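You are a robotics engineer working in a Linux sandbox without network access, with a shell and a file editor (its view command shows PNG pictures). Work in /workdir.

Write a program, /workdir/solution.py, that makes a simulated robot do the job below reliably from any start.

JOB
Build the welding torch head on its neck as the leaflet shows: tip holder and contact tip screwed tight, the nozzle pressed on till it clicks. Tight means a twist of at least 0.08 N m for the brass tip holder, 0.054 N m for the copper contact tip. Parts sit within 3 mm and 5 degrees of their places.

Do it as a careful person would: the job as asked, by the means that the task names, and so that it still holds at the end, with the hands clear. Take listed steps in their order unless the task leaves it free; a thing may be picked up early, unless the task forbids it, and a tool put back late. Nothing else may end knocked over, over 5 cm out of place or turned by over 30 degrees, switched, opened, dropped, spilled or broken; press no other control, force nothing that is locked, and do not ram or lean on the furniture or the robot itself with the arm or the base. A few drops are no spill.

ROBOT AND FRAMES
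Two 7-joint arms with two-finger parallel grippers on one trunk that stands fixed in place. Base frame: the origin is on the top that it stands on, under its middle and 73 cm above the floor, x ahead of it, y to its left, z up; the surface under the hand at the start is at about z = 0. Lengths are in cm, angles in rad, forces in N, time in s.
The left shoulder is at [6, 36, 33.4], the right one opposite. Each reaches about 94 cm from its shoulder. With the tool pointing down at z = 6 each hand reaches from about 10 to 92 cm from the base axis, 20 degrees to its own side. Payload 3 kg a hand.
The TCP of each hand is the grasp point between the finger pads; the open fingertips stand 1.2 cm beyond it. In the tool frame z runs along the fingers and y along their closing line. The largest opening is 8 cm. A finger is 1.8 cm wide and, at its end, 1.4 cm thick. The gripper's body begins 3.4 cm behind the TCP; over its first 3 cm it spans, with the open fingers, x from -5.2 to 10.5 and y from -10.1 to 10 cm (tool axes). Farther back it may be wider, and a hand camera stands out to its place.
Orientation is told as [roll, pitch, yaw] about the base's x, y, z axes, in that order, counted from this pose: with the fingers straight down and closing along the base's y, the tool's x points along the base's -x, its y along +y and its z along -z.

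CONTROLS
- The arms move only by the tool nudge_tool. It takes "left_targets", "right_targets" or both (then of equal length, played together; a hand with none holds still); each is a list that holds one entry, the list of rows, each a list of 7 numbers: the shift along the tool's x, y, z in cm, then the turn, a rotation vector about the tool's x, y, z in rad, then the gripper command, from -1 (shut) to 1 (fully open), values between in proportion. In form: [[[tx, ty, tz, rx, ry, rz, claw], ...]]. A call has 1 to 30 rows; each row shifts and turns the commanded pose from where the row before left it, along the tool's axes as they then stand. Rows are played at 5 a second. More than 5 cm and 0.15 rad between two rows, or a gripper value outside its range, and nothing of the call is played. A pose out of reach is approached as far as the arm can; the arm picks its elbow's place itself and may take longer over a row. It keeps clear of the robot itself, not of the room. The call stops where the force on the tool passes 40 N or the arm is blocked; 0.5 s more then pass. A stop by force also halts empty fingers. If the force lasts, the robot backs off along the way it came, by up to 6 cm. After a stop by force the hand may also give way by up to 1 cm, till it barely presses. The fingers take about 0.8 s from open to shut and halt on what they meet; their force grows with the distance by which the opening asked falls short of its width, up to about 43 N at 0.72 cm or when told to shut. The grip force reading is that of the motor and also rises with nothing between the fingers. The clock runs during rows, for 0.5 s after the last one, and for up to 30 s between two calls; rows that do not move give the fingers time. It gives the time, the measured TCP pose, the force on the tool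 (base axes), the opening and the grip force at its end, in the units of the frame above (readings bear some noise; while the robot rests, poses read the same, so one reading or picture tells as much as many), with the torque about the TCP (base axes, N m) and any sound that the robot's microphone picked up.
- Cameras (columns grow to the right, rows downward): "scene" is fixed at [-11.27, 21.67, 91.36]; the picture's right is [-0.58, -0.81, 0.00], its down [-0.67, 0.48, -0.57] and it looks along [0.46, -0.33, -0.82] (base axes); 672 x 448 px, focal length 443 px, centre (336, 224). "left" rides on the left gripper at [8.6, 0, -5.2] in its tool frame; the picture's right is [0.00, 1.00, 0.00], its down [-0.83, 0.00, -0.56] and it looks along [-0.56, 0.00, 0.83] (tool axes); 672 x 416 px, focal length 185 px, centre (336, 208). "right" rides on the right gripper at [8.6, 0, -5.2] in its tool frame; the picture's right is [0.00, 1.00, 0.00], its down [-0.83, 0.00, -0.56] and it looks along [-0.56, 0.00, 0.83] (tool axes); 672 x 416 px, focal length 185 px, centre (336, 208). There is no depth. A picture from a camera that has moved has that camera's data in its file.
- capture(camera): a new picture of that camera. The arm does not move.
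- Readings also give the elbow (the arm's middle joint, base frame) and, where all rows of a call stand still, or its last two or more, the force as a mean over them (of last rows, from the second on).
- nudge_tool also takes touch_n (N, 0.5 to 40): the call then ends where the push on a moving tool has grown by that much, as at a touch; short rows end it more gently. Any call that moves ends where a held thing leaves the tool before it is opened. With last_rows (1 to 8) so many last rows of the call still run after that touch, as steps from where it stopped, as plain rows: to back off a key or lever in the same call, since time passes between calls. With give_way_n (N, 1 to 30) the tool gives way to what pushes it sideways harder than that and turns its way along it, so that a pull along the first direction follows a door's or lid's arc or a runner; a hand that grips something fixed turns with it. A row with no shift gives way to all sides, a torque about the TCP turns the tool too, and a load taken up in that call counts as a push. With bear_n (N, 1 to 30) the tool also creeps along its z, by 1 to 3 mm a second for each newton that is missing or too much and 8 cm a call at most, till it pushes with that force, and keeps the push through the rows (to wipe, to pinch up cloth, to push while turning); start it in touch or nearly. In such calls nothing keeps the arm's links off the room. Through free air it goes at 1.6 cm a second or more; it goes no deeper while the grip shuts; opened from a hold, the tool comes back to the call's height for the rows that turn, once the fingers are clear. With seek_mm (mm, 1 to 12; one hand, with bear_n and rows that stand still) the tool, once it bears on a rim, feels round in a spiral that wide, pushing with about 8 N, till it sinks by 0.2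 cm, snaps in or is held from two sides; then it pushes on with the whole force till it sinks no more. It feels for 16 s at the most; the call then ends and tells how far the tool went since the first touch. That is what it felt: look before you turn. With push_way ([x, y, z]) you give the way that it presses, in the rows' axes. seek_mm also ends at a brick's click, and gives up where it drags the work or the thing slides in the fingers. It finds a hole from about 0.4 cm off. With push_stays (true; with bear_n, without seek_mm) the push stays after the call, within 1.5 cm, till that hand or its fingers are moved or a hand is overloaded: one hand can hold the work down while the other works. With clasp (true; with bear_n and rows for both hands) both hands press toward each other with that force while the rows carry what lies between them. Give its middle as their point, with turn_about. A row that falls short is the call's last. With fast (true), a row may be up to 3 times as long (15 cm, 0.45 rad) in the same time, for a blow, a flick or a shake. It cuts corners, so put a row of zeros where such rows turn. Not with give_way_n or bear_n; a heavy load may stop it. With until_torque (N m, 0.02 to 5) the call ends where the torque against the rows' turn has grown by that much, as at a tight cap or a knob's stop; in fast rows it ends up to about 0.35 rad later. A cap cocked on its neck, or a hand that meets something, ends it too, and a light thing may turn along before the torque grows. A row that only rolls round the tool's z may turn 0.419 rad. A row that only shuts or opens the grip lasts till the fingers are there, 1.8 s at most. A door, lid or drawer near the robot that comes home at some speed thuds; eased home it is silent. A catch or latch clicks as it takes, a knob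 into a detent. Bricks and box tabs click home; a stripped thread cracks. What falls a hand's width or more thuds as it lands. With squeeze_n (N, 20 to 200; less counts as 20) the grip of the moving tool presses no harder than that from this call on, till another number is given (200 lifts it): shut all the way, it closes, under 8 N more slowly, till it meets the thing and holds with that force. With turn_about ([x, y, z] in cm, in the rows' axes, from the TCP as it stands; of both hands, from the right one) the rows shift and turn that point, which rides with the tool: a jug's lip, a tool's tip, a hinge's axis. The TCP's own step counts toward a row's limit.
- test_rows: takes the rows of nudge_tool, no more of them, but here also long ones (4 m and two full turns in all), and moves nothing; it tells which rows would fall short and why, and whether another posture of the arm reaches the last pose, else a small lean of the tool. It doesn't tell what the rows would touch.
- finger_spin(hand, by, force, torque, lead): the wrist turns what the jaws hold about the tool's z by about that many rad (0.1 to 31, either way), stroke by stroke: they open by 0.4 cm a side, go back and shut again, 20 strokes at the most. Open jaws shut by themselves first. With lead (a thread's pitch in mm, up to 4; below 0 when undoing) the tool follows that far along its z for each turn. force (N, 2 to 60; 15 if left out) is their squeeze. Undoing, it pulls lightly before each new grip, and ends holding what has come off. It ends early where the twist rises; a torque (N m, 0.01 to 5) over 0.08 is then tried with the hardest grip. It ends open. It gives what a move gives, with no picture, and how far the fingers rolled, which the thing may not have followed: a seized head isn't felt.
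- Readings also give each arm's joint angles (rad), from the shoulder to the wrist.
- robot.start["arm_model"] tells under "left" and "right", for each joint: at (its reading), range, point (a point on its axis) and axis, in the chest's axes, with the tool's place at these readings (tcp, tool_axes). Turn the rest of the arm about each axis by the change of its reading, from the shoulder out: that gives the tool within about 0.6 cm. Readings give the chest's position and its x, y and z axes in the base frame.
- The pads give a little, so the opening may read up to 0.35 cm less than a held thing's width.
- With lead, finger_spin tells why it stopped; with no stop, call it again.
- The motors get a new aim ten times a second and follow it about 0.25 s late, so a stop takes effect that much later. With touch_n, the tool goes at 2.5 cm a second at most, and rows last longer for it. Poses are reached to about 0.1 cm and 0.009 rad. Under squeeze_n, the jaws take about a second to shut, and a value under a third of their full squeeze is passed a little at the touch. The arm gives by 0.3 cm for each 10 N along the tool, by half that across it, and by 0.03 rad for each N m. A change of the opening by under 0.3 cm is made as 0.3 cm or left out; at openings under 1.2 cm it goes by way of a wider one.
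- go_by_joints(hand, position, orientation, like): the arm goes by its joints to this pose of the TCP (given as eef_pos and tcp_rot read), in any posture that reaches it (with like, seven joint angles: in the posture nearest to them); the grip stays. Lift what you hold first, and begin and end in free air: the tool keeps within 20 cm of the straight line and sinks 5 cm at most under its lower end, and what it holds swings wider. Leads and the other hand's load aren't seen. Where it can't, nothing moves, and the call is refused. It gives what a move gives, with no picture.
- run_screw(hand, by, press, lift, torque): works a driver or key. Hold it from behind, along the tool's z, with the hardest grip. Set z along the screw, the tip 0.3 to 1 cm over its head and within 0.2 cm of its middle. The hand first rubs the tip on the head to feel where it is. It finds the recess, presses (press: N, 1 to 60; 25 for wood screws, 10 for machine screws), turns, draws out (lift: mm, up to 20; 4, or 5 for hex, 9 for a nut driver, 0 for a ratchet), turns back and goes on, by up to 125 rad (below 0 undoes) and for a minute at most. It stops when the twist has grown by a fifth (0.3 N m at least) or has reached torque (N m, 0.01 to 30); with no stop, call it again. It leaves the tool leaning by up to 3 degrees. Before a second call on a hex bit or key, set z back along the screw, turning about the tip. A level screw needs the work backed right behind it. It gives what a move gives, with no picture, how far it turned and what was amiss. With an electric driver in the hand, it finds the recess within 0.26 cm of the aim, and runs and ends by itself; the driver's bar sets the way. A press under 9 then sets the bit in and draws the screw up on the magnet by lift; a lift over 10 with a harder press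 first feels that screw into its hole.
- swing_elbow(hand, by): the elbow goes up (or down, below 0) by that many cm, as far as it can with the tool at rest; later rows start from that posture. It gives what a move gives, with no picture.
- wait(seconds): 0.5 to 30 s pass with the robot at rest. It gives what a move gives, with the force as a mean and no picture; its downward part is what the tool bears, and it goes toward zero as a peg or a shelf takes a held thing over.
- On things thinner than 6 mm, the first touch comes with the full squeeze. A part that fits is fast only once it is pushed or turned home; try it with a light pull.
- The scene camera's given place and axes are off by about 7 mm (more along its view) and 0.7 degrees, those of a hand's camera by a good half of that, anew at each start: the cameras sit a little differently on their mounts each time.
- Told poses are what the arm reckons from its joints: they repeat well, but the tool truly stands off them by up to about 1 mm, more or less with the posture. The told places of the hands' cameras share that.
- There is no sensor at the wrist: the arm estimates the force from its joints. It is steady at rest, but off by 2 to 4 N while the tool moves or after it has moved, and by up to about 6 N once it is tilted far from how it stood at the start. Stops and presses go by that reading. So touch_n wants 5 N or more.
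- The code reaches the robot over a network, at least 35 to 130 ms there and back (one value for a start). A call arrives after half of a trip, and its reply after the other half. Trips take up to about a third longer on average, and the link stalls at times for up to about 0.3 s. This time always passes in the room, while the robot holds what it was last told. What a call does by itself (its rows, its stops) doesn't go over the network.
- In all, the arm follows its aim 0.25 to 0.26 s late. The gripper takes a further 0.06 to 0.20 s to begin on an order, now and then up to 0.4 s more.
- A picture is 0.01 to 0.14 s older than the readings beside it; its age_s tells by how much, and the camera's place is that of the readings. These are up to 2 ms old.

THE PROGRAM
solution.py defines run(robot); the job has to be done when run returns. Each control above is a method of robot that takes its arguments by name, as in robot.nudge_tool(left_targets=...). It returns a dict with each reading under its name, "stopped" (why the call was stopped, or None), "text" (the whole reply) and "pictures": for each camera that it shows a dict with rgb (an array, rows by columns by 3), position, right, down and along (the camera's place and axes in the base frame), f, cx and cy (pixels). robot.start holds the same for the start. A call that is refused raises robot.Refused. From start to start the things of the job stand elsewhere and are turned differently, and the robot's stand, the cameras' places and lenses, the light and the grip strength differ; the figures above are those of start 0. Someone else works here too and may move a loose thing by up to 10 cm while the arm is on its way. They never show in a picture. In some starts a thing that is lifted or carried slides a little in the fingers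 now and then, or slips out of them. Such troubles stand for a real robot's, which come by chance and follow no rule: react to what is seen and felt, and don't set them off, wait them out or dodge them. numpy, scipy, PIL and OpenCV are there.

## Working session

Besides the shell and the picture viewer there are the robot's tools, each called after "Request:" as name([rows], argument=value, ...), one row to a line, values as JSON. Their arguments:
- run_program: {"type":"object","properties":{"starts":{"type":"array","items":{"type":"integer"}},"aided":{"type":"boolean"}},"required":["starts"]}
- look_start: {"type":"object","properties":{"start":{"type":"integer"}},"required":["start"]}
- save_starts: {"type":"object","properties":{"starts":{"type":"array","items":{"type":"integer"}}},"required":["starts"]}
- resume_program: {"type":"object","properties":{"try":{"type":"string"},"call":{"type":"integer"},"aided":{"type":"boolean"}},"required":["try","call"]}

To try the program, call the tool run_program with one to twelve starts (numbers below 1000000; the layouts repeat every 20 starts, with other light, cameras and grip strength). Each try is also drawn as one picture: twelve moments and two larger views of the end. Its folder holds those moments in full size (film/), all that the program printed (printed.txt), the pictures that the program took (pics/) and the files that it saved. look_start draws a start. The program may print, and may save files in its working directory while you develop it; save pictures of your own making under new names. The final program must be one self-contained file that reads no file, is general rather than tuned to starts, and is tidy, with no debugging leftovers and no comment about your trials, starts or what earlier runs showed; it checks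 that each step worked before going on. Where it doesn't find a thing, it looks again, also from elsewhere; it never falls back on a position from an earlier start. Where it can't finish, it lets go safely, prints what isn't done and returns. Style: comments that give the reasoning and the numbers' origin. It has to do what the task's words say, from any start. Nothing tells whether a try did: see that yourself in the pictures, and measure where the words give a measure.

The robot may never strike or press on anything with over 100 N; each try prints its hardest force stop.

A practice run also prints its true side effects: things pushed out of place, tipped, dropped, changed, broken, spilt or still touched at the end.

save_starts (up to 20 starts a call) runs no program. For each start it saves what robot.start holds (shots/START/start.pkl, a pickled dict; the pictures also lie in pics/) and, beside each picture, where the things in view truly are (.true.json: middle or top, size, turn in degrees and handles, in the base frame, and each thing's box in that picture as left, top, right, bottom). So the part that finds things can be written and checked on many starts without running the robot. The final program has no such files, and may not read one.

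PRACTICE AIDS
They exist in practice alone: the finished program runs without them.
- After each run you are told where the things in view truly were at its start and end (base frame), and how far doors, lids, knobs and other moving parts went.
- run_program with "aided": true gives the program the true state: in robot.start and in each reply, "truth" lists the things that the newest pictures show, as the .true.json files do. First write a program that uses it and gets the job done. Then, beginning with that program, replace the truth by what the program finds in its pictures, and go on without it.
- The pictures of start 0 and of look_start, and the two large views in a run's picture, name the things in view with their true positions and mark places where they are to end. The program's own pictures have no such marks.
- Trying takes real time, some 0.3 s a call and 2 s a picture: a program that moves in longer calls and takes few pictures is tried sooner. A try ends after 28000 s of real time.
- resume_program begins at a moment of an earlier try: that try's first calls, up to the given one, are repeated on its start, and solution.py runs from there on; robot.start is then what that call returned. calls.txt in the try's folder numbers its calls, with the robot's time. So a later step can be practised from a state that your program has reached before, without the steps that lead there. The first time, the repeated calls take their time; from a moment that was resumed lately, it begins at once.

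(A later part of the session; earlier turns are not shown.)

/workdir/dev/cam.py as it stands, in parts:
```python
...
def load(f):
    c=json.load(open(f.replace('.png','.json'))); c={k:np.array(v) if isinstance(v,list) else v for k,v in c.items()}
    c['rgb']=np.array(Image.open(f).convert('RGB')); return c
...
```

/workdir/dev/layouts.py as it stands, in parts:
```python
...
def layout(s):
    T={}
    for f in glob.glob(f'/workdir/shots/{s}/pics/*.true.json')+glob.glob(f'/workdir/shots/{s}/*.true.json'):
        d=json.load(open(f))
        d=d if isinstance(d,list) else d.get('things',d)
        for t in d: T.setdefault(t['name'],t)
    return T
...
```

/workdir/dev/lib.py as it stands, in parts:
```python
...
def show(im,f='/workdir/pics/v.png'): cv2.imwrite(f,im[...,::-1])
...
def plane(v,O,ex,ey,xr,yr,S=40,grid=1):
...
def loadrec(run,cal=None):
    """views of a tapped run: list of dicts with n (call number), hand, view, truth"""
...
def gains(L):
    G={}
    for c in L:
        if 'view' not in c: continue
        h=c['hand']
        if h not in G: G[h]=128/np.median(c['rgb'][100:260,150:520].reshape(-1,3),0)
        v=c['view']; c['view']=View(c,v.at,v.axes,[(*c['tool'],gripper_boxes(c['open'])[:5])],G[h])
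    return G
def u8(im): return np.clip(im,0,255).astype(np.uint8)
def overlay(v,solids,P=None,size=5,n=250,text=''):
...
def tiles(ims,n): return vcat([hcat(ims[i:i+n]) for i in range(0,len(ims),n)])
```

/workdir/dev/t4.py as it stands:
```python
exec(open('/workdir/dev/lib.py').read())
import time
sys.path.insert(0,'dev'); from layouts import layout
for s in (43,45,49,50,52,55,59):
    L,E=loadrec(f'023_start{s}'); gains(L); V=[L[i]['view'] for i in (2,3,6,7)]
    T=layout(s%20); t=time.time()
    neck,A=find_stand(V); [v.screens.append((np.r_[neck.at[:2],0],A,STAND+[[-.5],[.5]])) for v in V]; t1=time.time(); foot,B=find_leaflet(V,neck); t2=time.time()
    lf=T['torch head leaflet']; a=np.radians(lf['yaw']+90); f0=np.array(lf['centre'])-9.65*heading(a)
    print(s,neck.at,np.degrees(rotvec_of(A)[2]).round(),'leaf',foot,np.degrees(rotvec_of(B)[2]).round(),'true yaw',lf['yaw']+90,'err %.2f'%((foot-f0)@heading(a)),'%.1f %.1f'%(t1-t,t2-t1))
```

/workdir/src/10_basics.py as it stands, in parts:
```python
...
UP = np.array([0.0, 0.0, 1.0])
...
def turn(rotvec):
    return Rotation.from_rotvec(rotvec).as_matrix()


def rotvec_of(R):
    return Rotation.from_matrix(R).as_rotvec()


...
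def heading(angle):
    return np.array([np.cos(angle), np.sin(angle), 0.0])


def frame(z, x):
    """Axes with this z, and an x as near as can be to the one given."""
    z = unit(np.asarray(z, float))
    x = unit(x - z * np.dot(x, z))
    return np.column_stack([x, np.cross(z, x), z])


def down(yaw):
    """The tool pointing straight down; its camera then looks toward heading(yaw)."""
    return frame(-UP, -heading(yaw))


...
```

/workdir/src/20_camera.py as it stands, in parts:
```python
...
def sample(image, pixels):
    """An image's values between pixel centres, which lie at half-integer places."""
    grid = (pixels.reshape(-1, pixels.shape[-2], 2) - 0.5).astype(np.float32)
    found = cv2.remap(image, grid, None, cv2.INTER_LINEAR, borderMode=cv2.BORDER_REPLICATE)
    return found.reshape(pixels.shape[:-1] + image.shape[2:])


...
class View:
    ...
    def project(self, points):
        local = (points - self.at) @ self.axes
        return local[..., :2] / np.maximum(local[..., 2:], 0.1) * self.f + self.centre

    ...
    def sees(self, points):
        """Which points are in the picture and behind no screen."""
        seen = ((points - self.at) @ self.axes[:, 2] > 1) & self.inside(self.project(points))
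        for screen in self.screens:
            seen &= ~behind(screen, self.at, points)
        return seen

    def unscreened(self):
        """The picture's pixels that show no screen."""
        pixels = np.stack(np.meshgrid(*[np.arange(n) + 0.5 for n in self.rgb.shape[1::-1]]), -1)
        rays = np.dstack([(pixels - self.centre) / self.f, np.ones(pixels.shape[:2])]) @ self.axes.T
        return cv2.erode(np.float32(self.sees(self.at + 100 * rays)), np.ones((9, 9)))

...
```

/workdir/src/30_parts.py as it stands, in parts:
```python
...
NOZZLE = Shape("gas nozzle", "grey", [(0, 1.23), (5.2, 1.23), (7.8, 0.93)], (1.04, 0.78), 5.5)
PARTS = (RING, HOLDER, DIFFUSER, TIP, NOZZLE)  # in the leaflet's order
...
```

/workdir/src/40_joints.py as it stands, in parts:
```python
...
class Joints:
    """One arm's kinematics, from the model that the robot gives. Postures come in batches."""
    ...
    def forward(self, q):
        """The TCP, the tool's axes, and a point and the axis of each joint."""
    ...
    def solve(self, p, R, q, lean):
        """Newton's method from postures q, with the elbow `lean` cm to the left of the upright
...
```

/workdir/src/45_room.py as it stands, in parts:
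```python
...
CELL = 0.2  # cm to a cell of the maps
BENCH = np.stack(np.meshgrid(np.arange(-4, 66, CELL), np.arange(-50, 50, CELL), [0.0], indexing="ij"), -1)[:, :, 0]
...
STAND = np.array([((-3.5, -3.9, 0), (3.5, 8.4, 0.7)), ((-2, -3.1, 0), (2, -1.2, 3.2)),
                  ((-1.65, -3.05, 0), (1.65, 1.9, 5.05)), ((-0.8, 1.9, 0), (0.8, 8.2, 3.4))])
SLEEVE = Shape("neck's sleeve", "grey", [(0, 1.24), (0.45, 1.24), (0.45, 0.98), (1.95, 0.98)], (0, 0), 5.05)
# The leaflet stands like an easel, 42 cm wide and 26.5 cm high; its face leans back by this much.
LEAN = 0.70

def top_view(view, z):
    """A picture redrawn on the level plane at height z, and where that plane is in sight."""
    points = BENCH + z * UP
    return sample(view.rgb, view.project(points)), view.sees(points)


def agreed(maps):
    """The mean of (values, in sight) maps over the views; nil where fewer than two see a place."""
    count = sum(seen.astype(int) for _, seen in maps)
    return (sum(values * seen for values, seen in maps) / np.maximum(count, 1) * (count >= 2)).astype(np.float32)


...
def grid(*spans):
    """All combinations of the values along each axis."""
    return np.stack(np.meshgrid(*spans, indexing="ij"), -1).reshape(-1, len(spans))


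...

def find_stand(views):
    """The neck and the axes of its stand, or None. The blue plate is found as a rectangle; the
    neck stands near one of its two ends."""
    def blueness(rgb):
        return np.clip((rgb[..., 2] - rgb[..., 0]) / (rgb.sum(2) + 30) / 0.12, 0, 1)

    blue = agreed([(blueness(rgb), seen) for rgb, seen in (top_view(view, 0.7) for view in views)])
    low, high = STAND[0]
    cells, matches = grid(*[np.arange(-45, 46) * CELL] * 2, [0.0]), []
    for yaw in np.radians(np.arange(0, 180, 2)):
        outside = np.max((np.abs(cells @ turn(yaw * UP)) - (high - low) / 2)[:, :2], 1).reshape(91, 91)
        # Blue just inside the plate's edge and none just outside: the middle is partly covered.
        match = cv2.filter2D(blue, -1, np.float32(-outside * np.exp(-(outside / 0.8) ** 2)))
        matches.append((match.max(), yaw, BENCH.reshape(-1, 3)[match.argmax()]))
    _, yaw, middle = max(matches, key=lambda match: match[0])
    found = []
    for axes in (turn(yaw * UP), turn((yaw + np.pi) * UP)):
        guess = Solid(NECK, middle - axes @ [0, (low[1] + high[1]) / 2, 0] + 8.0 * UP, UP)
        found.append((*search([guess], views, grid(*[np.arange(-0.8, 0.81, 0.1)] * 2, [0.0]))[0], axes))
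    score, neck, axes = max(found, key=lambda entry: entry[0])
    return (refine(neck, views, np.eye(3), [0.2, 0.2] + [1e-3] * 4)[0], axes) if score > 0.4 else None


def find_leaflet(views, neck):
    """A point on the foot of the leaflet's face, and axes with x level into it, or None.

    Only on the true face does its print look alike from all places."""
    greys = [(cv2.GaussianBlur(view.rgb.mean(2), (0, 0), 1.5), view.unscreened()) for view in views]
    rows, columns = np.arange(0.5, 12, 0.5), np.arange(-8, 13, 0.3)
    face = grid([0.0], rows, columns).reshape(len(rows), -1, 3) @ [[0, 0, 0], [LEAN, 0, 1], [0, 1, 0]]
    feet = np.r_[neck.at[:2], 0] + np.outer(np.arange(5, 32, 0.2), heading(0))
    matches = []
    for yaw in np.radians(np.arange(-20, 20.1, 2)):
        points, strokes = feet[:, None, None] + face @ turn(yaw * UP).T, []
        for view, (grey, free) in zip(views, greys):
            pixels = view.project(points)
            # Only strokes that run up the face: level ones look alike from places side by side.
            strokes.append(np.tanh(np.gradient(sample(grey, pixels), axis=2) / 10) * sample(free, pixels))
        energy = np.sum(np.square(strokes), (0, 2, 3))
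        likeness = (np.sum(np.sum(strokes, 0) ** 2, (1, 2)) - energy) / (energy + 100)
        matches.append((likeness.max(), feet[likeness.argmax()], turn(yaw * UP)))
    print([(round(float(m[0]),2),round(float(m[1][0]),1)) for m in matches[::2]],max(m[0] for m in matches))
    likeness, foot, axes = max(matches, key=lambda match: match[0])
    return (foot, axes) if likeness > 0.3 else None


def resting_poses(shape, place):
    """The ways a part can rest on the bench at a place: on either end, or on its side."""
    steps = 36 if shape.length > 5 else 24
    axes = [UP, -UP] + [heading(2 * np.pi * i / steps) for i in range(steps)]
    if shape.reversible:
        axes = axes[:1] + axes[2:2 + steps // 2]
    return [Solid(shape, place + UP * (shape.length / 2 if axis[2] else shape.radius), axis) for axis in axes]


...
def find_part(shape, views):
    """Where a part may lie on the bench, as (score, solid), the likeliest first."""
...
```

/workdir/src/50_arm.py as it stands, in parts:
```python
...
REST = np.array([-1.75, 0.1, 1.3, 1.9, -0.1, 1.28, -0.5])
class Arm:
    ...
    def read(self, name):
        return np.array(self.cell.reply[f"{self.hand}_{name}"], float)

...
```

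```bash
cd /workdir; for s in 64 68; do cat runs/024_start$s/log.txt | cut -c1-330; ls runs/024_start$s/film; python - <<E
import pickle,numpy as np
st,rec=pickle.load(open('runs/024_start$s/rec.pkl','rb'))
for h in ('left','right'): print(h,st[h+'_eef_pos'],st[h+'_joint angles'],st[h+'_elbow'],'->',rec[-1][2][h+'_joint angles'],rec[-1][2][h+'_elbow'])
print(rec[-1][2]['text'][:600])
E
done; python - <<'E'
import cv2,glob,numpy as np
ims=[]
for s in (64,68):
    f=sorted(glob.glob(f'/workdir/runs/024_start{s}/film/*'))
    ims.append(np.hstack([cv2.resize(cv2.imread(x),(672,448)) for x in (f[0],f[-2])]))
cv2.imwrite('/workdir/pics/v.png',np.vstack(ims))
E
```

```text
#1 nudge left t 1.4 p [43.77, 34.89, 34.99] [0.0, 0.0, -0.002] op 8.0 F [-0.5, -0.6, -0.1] {'left_targets': '4 rows'}   
#2 nudge right t 2.8 p [61.19, -5.64, 35.03] [0.002, 0.0, 0.002] op 8.0 F [-0.4, 0.4, 1.1] {'right_targets': '4 rows'}   
#3 go_by left t 6.3 p [54.92, 62.1, 37.81] [-0.031, 0.058, -0.084] op 8.0 F [-0.3, 0.2, -1.7] {}   
#4 go_by right t 8.2 p [64.74, -19.46, 35.82] [0.016, 0.002, 0.026] op 8.0 F [-0.3, -0.6, -0.1] {} stopped (right hand): the force on the tool passed its limit at 40 N (the readings are from after the stop); t  
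00_0s.png
01_0s.png
02_0s.png
03_6s.png
04_6s.png
05_6s.png
06_6s.png
07_6s.png
08_6s.png
09_8s.png
10_8s.png
11_8s.png
left [43.79, 34.9, 33.6] [0.028, -0.529, 0.002, 2.583, 0.0, 1.087, 0.028] [-2.79, 36.2, 64.8] -> [-1.672, 0.08, 1.215, 1.899, -0.082, 1.281, -0.513] [13.23, 42.21, 64.7]
right [61.21, -5.66, 32.63] [0.415, 0.253, 0.098, 1.752, -0.026, 1.136, 0.518] [20.2, -28.9, 61.89] -> [-0.07, 0.182, 0.367, 1.782, -0.052, 1.187, 0.284] [19.4, -33.99, 63.1]
t: 8.2
left_eef_pos: [54.91, 62.1, 37.78]
left_tcp_rot: [-0.031, 0.058, -0.084]
left_wrist_force: [0.4, -0.6, -1.3]
left_ft_torque: [0.15, 0.09, -0.21]
left_opening: 8.0
left_finger_force: 0.0
left_joint angles: [-1.672, 0.08, 1.215, 1.899, -0.082, 1.281, -0.513]
left_elbow: [13.23, 42.21, 64.7]
right_eef_pos: [64.74, -19.46, 35.82]
right_tcp_rot: [0.016, 0.002, 0.026]
right_wrist_force: [-0.3, -0.6, -0.1]
right_ft_torque: [0.06, 0.0, 0.08]
right_opening: 8.0
right_finger_force: 0.1
right_joint angles: [-0.07, 0.182, 0.367, 1.782, -0.052, 1.187, 0.284]
right_elbow: [19.4, -33.99, 63.1]
chest p
#1 nudge right t 1.4 p [39.38, -40.07, 34.98] [0.0, 0.0, 0.0] op 7.99 F [-0.5, -0.1, 0.1] {'right_targets': '4 rows'}   
#2 go_by left t 3.2 p [64.66, 7.21, 35.86] [-0.029, 0.009, -0.021] op 7.99 F [-3.6, -0.3, -1.9] {} stopped (left hand): the force on the tool passed its limit at 40 N (the readings are from after the stop); th  
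00_0s.png
01_0s.png
02_0s.png
03_0s.png
04_0s.png
05_0s.png
06_3s.png
07_3s.png
08_3s.png
09_3s.png
10_3s.png
11_3s.png
left [60.62, -3.14, 35.12] [0.552, 0.38, 0.086, 1.501, -0.035, 1.264, 0.641] [22.1, 25.19, 59.7] -> [0.225, 0.318, 0.262, 1.588, -0.054, 1.241, 0.469] [22.49, 30.11, 60.91]
right [39.39, -40.06, 33.7] [-0.133, -0.681, 0.012, 2.688, 0.009, 1.134, -0.127] [-7.29, -34.08, 63.21] -> [-0.133, -0.691, 0.01, 2.662, 0.007, 1.171, -0.127] [-7.59, -34.11, 63.0]
t: 3.2
left_eef_pos: [64.66, 7.21, 35.86]
left_tcp_rot: [-0.029, 0.009, -0.021]
left_wrist_force: [-3.6, -0.3, -1.9]
left_ft_torque: [-0.03, -0.27, -0.01]
left_opening: 7.99
left_finger_force: 0.0
left_joint angles: [0.225, 0.318, 0.262, 1.588, -0.054, 1.241, 0.469]
left_elbow: [22.49, 30.11, 60.91]
right_eef_pos: [39.37, -40.08, 34.97]
right_tcp_rot: [0.0, 0.0, 0.0]
right_wrist_force: [-0.2, 0.2, 0.7]
right_ft_torque: [-0.21, -0.13, -0.17]
right_opening: 7.99
right_finger_force: 0.1
right_joint angles: [-0.133, -0.691, 0.01, 2.662, 0.007, 1.171, -0.127]
right_elbow: [-7.59, -34.11, 63.0]
ches
```

View /workdir/pics/v.png

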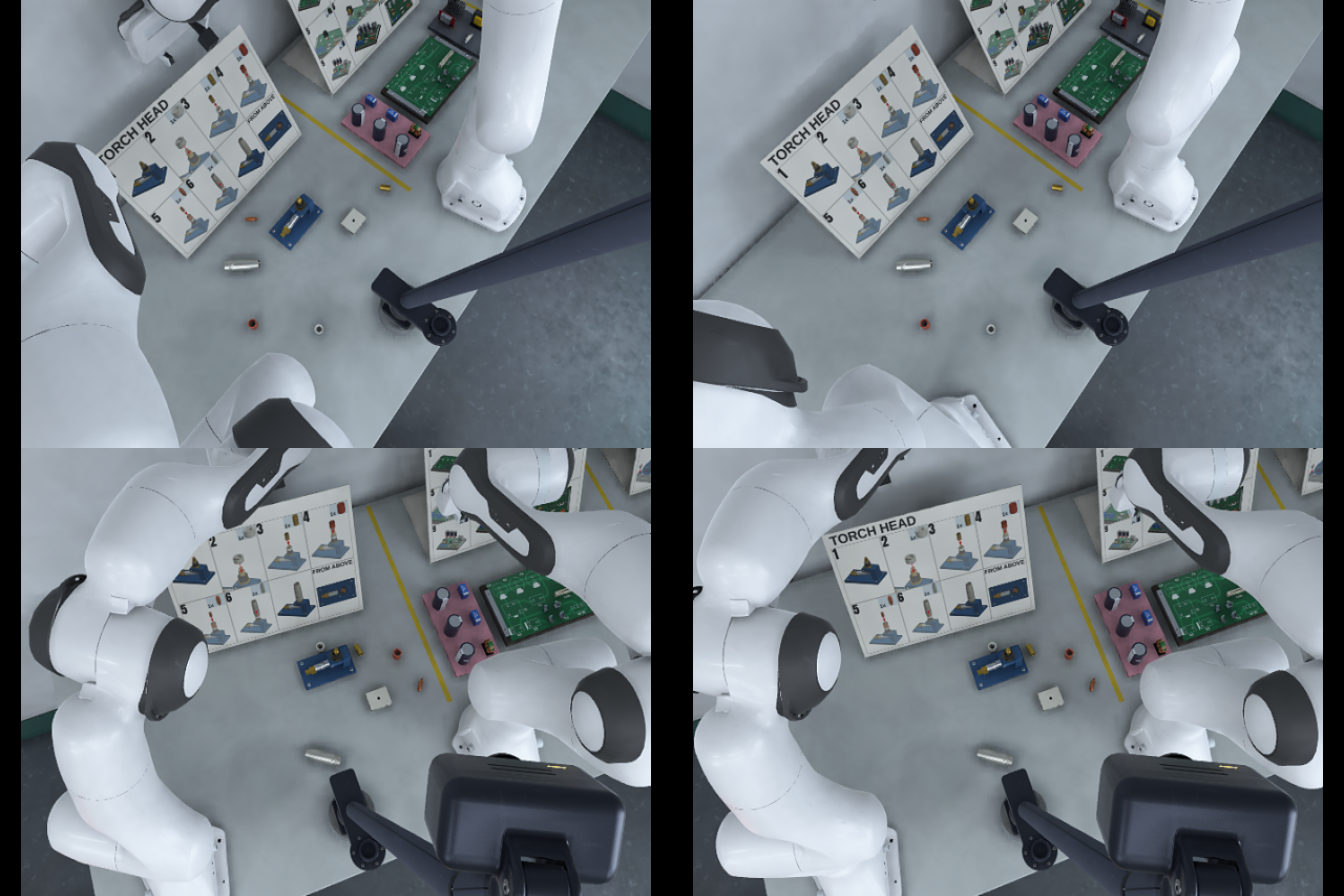

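```bash
cd /workdir; cat > dev/t6.py <<'E'
exec(open('/workdir/dev/lib.py').read())
ims=[]
for s in (72,75,66,77):
    L,E=loadrec(f'024_start{s}'); gains(L); v=L[4]['view']
    ims.append(u8(v.rgb))
    ims.append(u8(plane(v,(0,0,0),(0,-1,0),(-1,0,0),(-60,20),(-85,-35),S=8,grid=5)))
show(tiles(ims[:4],2))
E
python dev/t6.py;  python - <<'E'
import pickle,glob
print([(round(s['left_eef_pos'][0]),round(s['left_eef_pos'][1]),round(s['left_eef_pos'][2]),round(s['right_eef_pos'][0]),round(s['right_eef_pos'][1]),round(s['right_eef_pos'][2])) for s in (pickle.load(open(f'/workdir/shots/{i}/start.pkl','rb')) for i in range(20))])
E
```

```text
[(64, 5, 30, 50, -47, 32), (52, 21, 38, 54, -17, 30), (48, 28, 37, 64, -27, 29), (53, 24, 30, 57, -15, 28), (57, 34, 29, 60, -6, 32), (37, 56, 33, 56, 6, 28), (48, 27, 31, 60, -18, 32), (54, 14, 30, 58, -38, 30), (63, 0, 32, 46, -52, 34), (48, 8, 38, 49, -45, 29), (42, 37, 35, 58, -2, 32), (54, 38, 36, 55, -15, 32), (58, 25, 35, 63, -21, 38), (50, 29, 33, 57, -22, 36), (58, 26, 28, 60, -24, 30), (65, 27, 37, 60, -28, 33), (51, 23, 35, 52, -23, 32), (49, 35, 37, 54, -10, 32), (50, 45, 31, 59, -9, 29), (43, 36, 34, 52, 4, 32)]
```

View /workdir/pics/v.png

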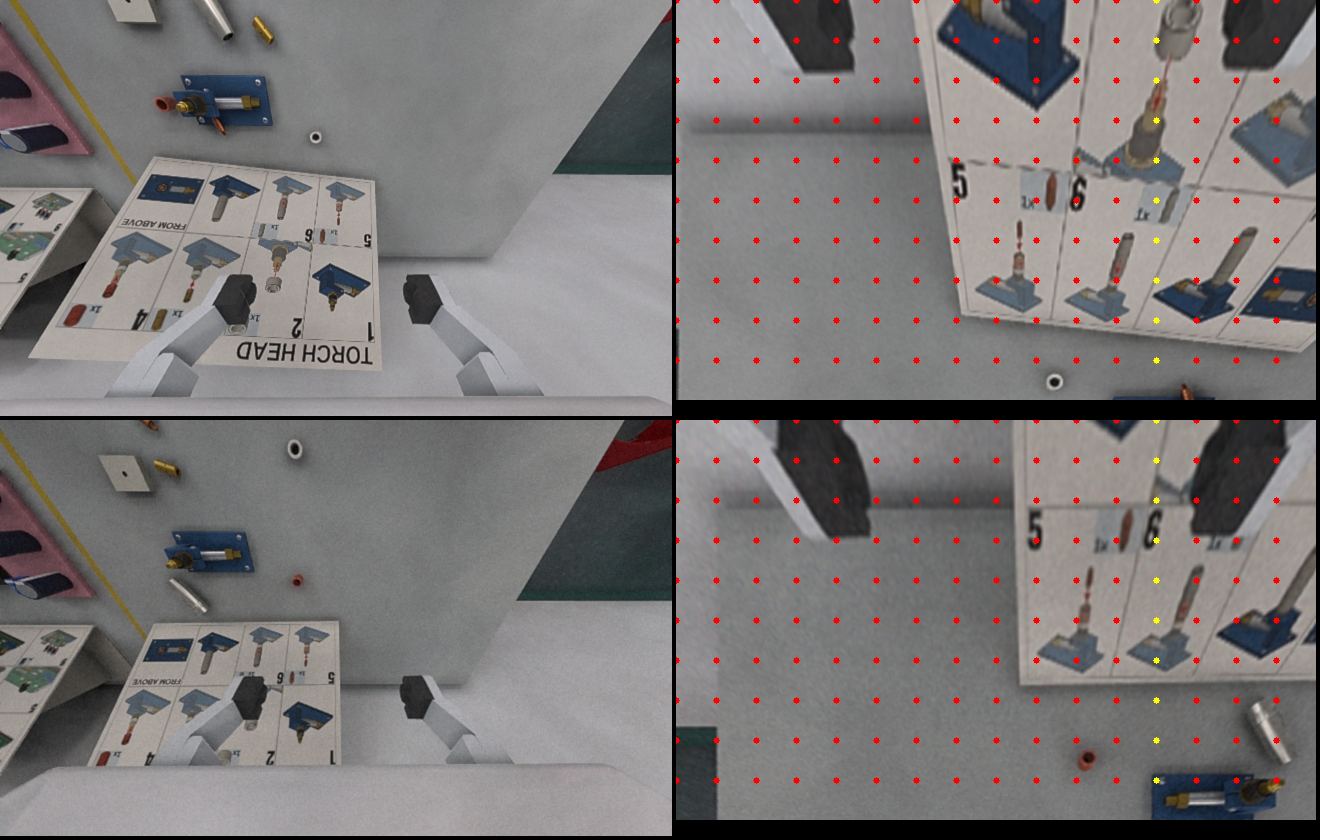

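```bash
cd /workdir; cat > dev/t7.py <<'E'
exec(open('/workdir/dev/lib.py').read())
sys.path.insert(0,'dev'); from layouts import layout
from scipy.optimize import minimize
for s in (75,62,60,66,72,77):
    L,E=loadrec(f'024_start{s}'); gains(L); V=[L[i]['view'] for i in (3,4,8,9)]
    lf=layout(s%20)['torch head leaflet']; a=np.radians(lf['yaw']+90); f0=np.array(lf['centre'])*[1,1,0]-9.65*heading(a)
    G=[(cv2.GaussianBlur(v.rgb.mean(2),(0,0),1)-cv2.GaussianBlur(v.rgb.mean(2),(0,0),4),v.unscreened()) for v in V]
    g=grid(np.arange(1,22,.2),np.arange(-19,19,.2)).reshape(-1,190,2)
    def f(e):
        n=heading(a+e[1]/20); P=f0+n*e[0]+g[...,:1]*(UP+e[2]/10*n)+g[...,1:]*np.cross(UP,n)
        S=np.array([np.tanh(sample(d,v.project(P))/10)*sample(m,v.project(P)) for v,(d,m) in zip(V,G)])
        return -((S.sum(0)**2).sum()/(S**2).sum()-1)
    r=minimize(f,[0,0,5.5],method='Nelder-Mead',options=dict(xatol=.01,fatol=1e-3,initial_simplex=np.array([0,0,5.5])+np.r_[np.zeros((1,3)),np.eye(3)*.5])); print(s,r.x,r.fun)
E
python dev/t7.py; python - <<'E'
exec(open('/workdir/dev/lib.py').read())
st=pickle.load(open('/workdir/shots/0/start.pkl','rb'))
J=Joints(st,'left'); print(J.forward(REST[None])[:2])
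print(J.solve(np.array([48,62,38.]),down(0),REST[None],None))
E
```

```text
75 [-0.095  0.069  5.767] -1.8858363628387451
62 [-0.365 -0.259  5.805] -2.101597547531128
60 [-0.411  0.067  5.926] -2.0531702041625977
66 [-0.481  0.055  5.959] -2.1715753078460693
72 [-0.494 -0.204  5.889] -2.350820779800415
77 [-0.388 -0.251  5.937] -1.978217363357544
(array([[54.94 , 62.106, 37.777]]), array([[[-0.995,  0.083, -0.057],
        [ 0.084,  0.996, -0.028],
        [ 0.055, -0.033, -0.998]]]))
(array([[-2.782,  0.378,  2.782,  2.358, -0.019,  1.228, -0.6  ]]), array([False]))
```

```bash
cd /workdir; python - <<'E'
exec(open('/workdir/dev/lib.py').read())
st=pickle.load(open('/workdir/shots/0/start.pkl','rb'))
J=Joints(st,'left')
def f(q):
    p,R,_,_=J.forward(q[None]); return np.r_[(p[0]-[48,60,38])/10,rotvec_of(R[0]@down(0).T),(q-REST)*[.3,.05,.05,.01,.01,.01,.01]]
r=least_squares(f,REST); print(r.x.round(2),J.forward(r.x.round(2)[None])[0],J.forward(r.x[None])[2][0,3],J.forward(REST[None])[2][0,3])
E
python - <<'E'
s=open('/workdir/src/45_room.py').read()
a=s.index('    greys = [(cv2'); b=s.index('def resting_poses')
s=s[:a]+'''    details = []
    for view in views:
        grey = view.rgb.mean(2)
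        detail = cv2.GaussianBlur(grey, (0, 0), 1.5) - cv2.GaussianBlur(grey, (0, 0), 5)
        details.append(np.pad((np.tanh(detail / 10) * view.unscreened())[1:-1, 1:-1], 1))
    face = grid(np.arange(1, 20, 0.5), np.arange(-8, 13, 0.5)) @ [[LEAN, 0, 1], [0, 1, 0]]
    feet = np.r_[neck.at[:2], 0] + np.outer(np.arange(4, 30, 0.25), heading(0))
    matches = []
    for yaw in np.radians(np.arange(-21, 21.1, 1.5)):
        points = feet[:, None] + face @ turn(yaw * UP).T
        seen = np.array([sample(detail, view.project(points)) for view, detail in zip(views, details)])
        energy = np.sum(seen ** 2, (0, 2))
        likeness = (np.sum(seen.sum(0) ** 2, 1) - energy) / (energy + 0.1 * len(face))
        matches.append((likeness.max(), feet[likeness.argmax()], turn(yaw * UP)))
    likeness, foot, axes = max(matches, key=lambda match: match[0])
    print([(round(float(m[0]),2),round(float(m[1][0]),1)) for m in matches[::3]],max(m[0] for m in matches))
    return (foot, axes) if likeness > 0.3 else None


'''+s[b:]
s=s.replace('LEAN = 0.70','LEAN = 0.58')
open('/workdir/src/45_room.py','w').write(s)
s=open('/workdir/dev/t4.py').read()
s=s.replace("(43,45,49,50,52,55,59)","(75,62,60,66,72,77)").replace('023','024').replace('(2,3,6,7)','(2,3,4,7,8,9)').replace('9.65','10')
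open('/workdir/dev/t4.py','w').write(s)
E
python dev/t4.py
```

```text
[-1.74 -0.51  1.06  2.17  0.46  1.28 -0.89] [[47.966 59.938 37.889]] [15.099 25.376 62.918] [12.875 42.684 64.63 ]
[(1.14, 48.8), (1.28, 50.6), (1.47, 50.3), (1.73, 51.3), (1.97, 51.6), (2.13, 51.8), (1.97, 52.1), (1.72, 52.3), (1.49, 52.3), (1.29, 53.8)] 2.1264622
75 [37.068 -7.964  8.   ] 0.0 leaf [51.818 -7.964  0.   ] 2.0 true yaw 1.0 err 0.25 2.7 4.7
[(1.65, 49.2), (1.81, 50.0), (1.96, 50.2), (2.19, 50.5), (2.45, 50.5), (2.59, 50.7), (2.55, 51.2), (2.39, 51.2), (2.14, 51.5), (1.92, 51.7)] 2.62182
62 [36.975 -8.062  8.   ] 0.0 leaf [50.975 -8.062  0.   ] 3.0 true yaw 3.0 err 0.02 2.7 4.7
[(1.44, 45.3), (1.6, 45.3), (1.86, 45.0), (2.16, 45.0), (2.46, 45.3), (2.65, 45.5), (2.46, 46.0), (2.13, 46.5), (1.79, 46.3), (1.53, 48.0)] 2.65565
60 [37.003 -7.959  8.   ] 0.0 leaf [45.503 -7.959  0.   ] 0.0 true yaw 1.0 err -0.02 2.8 4.4
[(1.73, 43.4), (1.94, 43.2), (2.15, 43.4), (2.42, 43.2), (2.8, 43.2), (3.14, 43.4), (3.18, 43.7), (2.77, 43.9), (2.34, 43.7), (2.02, 43.7)] 3.2327785
66 [31.901 -2.949  8.   ] 0.0 leaf [43.401 -2.949  0.   ] 3.0 true yaw 4.0 err -0.05 2.3 4.2
[(2.22, 42.2), (2.54, 42.4), (2.97, 41.9), (3.39, 42.2), (3.24, 42.4), (2.75, 42.4), (2.32, 42.2), (1.99, 42.2), (1.76, 41.9), (1.57, 41.7)] 3.4024887
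72 [31.901 -2.977  8.   ] 0.0 leaf [42.151 -2.977  0.   ] -6.0 true yaw -6.0 err -0.15 2.8 4.6
[(1.29, 50.9), (1.37, 50.9), (1.5, 50.9), (1.69, 50.4), (1.86, 50.9), (1.99, 51.1), (1.84, 51.1), (1.63, 51.1), (1.45, 50.9), (1.27, 50.4)] 1.9924337
77 [36.856  7.022  8.   ] 0.0 leaf [51.106  7.022  0.   ] 2.0 true yaw 3.0 err 0.21 2.7 4.5
```

```bash
cd /workdir; python - <<'E'
s=open('/workdir/src/45_room.py').read()
s=s.replace("    print([(round(float(m[0]),2),round(float(m[1][0]),1)) for m in matches[::3]],max(m[0] for m in matches))\n","").replace("likeness > 0.3","likeness > 1")
a=s.index('def find_stand'); b=s.index('    found = []\n    for axes in')
s=s[:a]+'''def find_rectangle(views, box, coloured):
    """The best match, from 0 to 1, of a box's top to a colour, with its middle and its yaw."""
    values = agreed([(coloured(rgb), seen) for rgb, seen in (top_view(view, box[1, 2]) for view in views)])
    cells, matches = grid(*[np.arange(-45, 46) * CELL] * 2, [0.0]), []
    for yaw in np.radians(np.arange(0, 180, 2)):
        outside = np.max((np.abs(cells @ turn(yaw * UP)) - (box[1] - box[0]) / 2)[:, :2], 1).reshape(91, 91)
        # The colour just inside the edge and not just outside; the middle may be covered.
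        weights = np.float32(-outside * np.exp(-(outside / 0.8) ** 2))
        match = cv2.filter2D(values, -1, weights / weights[weights > 0].sum())
        matches.append((match.max(), BENCH.reshape(-1, 3)[match.argmax()], yaw))
    return max(matches, key=lambda match: match[0])


def warmth(rgb):
    """Red less blue as a share of the brightness: -0.3 on the blue stand, 0.04 on the cream rack."""
    return (rgb[..., 0] - rgb[..., 2]) / (rgb.sum(-1) + 30)


def find_rack(views):
    """The middle and axes of the empty rack for contact tips, or None."""
    match, middle, yaw = find_rectangle(
        views, RACK, lambda rgb: np.clip(np.minimum(warmth(rgb), 0.1 - warmth(rgb)) / 0.025, 0, 1))
    print('rack',round(float(match),2),middle,round(np.degrees(yaw)))
    return (middle, turn(yaw * UP)) if match > 0.3 else None


def find_stand(views):
    """The neck and the axes of its stand, or None. The neck is near one end of the blue plate."""
    low, high = STAND[0]
    _, middle, yaw = find_rectangle(views, STAND[0], lambda rgb: np.clip(-warmth(rgb) / 0.12, 0, 1))
'''+s[b:]
s=s.replace('SLEEVE = ','RACK = np.array([(-2, -2.5, 0), (2, 2.5, 1.2)])\nSLEEVE = ')
open('/workdir/src/45_room.py','w').write(s)
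E
cat > dev/t8.py <<'E'
exec(open('/workdir/dev/lib.py').read())
import time
sys.path.insert(0,'dev'); from layouts import layout
ims=[]
for run in sys.argv[1:]:
    L,E=loadrec(run); gains(L); V=[L[i]['view'] for i in ((2,3,4,7,8,9) if run[:3]=='024' else (2,3,6,7))]
    s=int(run.split('start')[1]); T=layout(s%20)
    for c in L:
        for t in c['truth']: T[t['name']]=t
    neck,A=find_stand(V); o=np.r_[neck.at[:2],0]
    for v in V: v.screens.append((o,A,np.r_[STAND,[[(-1,-1,5),(1,1,7)]]]))
    lf=T['torch head leaflet']; a=np.radians(lf['yaw']+90); foot=np.array(lf['centre'])*[1,1,0]-10*heading(a)
    for v in V: v.screens.append((foot,frame(UP+LEAN*heading(a),heading(a)),np.array([[(0,-30,-1),(1,30,32)]])))
    print(run,neck.at); find_rack(V)
    for sh in PARTS:
        t=time.time(); F=find_part(sh,V); tr=[x for n,x in T.items() if n.endswith(sh.name)][0]
        print('  %-15s'%sh.name,tr['centre'],F[0][1].at-tr['centre'],F[0][1].axis.round(2),[('%.2f'%q)+('*' if np.linalg.norm(f.at-tr['centre'])<1 else '') for q,f in F[:4]],'%.1fs'%(time.time()-t))
        v=min([v for v in V if v.sees(F[0][1].at)],key=lambda v:np.linalg.norm(v.at-F[0][1].at))
        ims.append(overlay(v,[F[0][1]],size=10 if sh is NOZZLE else 6,n=200))
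show(tiles(ims,5))
E
python dev/t8.py 024_start{75,62,60,66,72,77}
```

```text
024_start75 [37.068 -7.964  8.   ]
rack 0.68 [ 26.2 -14.4   0. ] 0
  insulator ring  [23.2, 10.5, 0.6] [ 0.114  0.027 -0.114] [-0.01 -0.01  1.  ] ['0.81*', '0.61', '0.61', '0.57'] 6.0s
  tip holder      [25.4, -8.3, 0.7] [ 0.064  0.077 -0.075] [-0.29 -0.95 -0.04] ['0.88*', '0.64', '0.49', '0.48'] 11.9s
  gas diffuser    [41.9, 8.8, 1.1] [0.093 0.089 0.018] [-0.03 -0.02  1.  ] ['0.93*', '0.49', '0.42'] 4.1s
  contact tip     [20.4, -9.1, 0.5] [-0.061  0.025 -0.027] [0.6  0.8  0.06] ['0.89*', '0.84', '0.68', '0.61'] 7.8s
  gas nozzle      [45.2, -13.7, 1.2] [ 7.456 26.717 -0.015] [-0.07  1.   -0.03] ['0.79', '0.74*', '0.67', '0.58'] 16.2sTraceback (most recent call last):
  File "/workdir/dev/t8.py", line 18, in <module>
    v=min([v for v in V if v.sees(F[0][1].at)],key=lambda v:np.linalg.norm(v.at-F[0][1].at))
ValueError: min() iterable argument is empty
```

```bash
cd /workdir; sed -i 's/key=lambda v:np.linalg.norm(v.at-F\[0\]\[1\].at))/key=lambda v:np.linalg.norm(v.at-F[0][1].at),default=V[0])/' dev/t8.py; python -m cProfile -s tottime dev/t8.py 024_start62 | head -32
```

```text
024_start62 [36.975 -8.062  8.   ]
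rack 0.83 [ 26.  -14.4   0. ] 0
  insulator ring  [30.5, 1.2, 0.6] [ 0.059 -0.06   0.17 ] [-0.04  0.06  1.  ] ['0.88*', '0.81', '0.62', '0.60'] 6.7s
  tip holder      [41.3, 8.7, 0.7] [ 0.007 -0.052  0.019] [0.99 0.14 0.06] ['0.88*', '0.62', '0.54', '0.52'] 12.1s
  gas diffuser    [42.2, -4.6, 1.1] [ 0.022 -0.076  0.022] [0.02 0.04 1.  ] ['0.89*', '0.51', '0.36'] 4.6s
  contact tip     [36.4, 4.9, 0.5] [-0.031 -0.049 -0.067] [-0.84  0.53  0.15] ['0.86*', '0.86', '0.64', '0.57'] 8.5s
  gas nozzle      [23.5, 2.0, 1.2] [ 30.369 -16.892  -0.031] [0.3  0.95 0.05] ['0.94', '0.76*', '0.74', '0.72'] 19.3s
         3030508 function calls (3012645 primitive calls) in 63.046 seconds

   Ordered by: internal time

   ncalls  tottime  percall  cumtime  percall filename:lineno(function)
   222102   10.780    0.000   10.780    0.000 {method 'reduce' of 'numpy.ufunc' objects}
       62   10.122    0.163   34.492    0.556 30_parts.py:117(search)
    71081    7.424    0.000    7.424    0.000 20_camera.py:55(project)
    16959    5.232    0.000   15.074    0.001 20_camera.py:33(behind)
    12281    3.802    0.000    3.802    0.000 {remap}
     9457    3.601    0.000    3.608    0.000 30_parts.py:98(step)
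      180    2.785    0.015    2.785    0.015 {filter2D}
     5425    2.678    0.000    9.765    0.002 30_parts.py:59(edges)
    37733    2.224    0.000    2.224    0.000 {method 'astype' of 'numpy.ndarray' objects}
     1626    1.689    0.001    3.474    0.002 20_camera.py:49(__init__)
      320    0.975    0.003    0.975    0.003 {GaussianBlur}
    12281    0.660    0.000    4.938    0.000 20_camera.py:14(sample)
      620    0.622    0.001    0.622    0.001 {Sobel}
     8827    0.589    0.000    1.630    0.000 30_parts.py:164(misses)
      930    0.585    0.001    1.207    0.001 30_parts.py:125(<genexpr>)
     5425    0.564    0.000    1.079    0.000 30_parts.py:54(contains)
    33913    0.481    0.000    0.481    0.000 {built-in method numpy.array}
     5677    0.471    0.000   16.560    0.003 20_camera.py:63(sees)
    32992    0.403    0.000    0.915    0.000 _linalg.py:2623(norm)
    11198    0.329    0.000    0.494    0.000 function_base.py:26(linspace)
```

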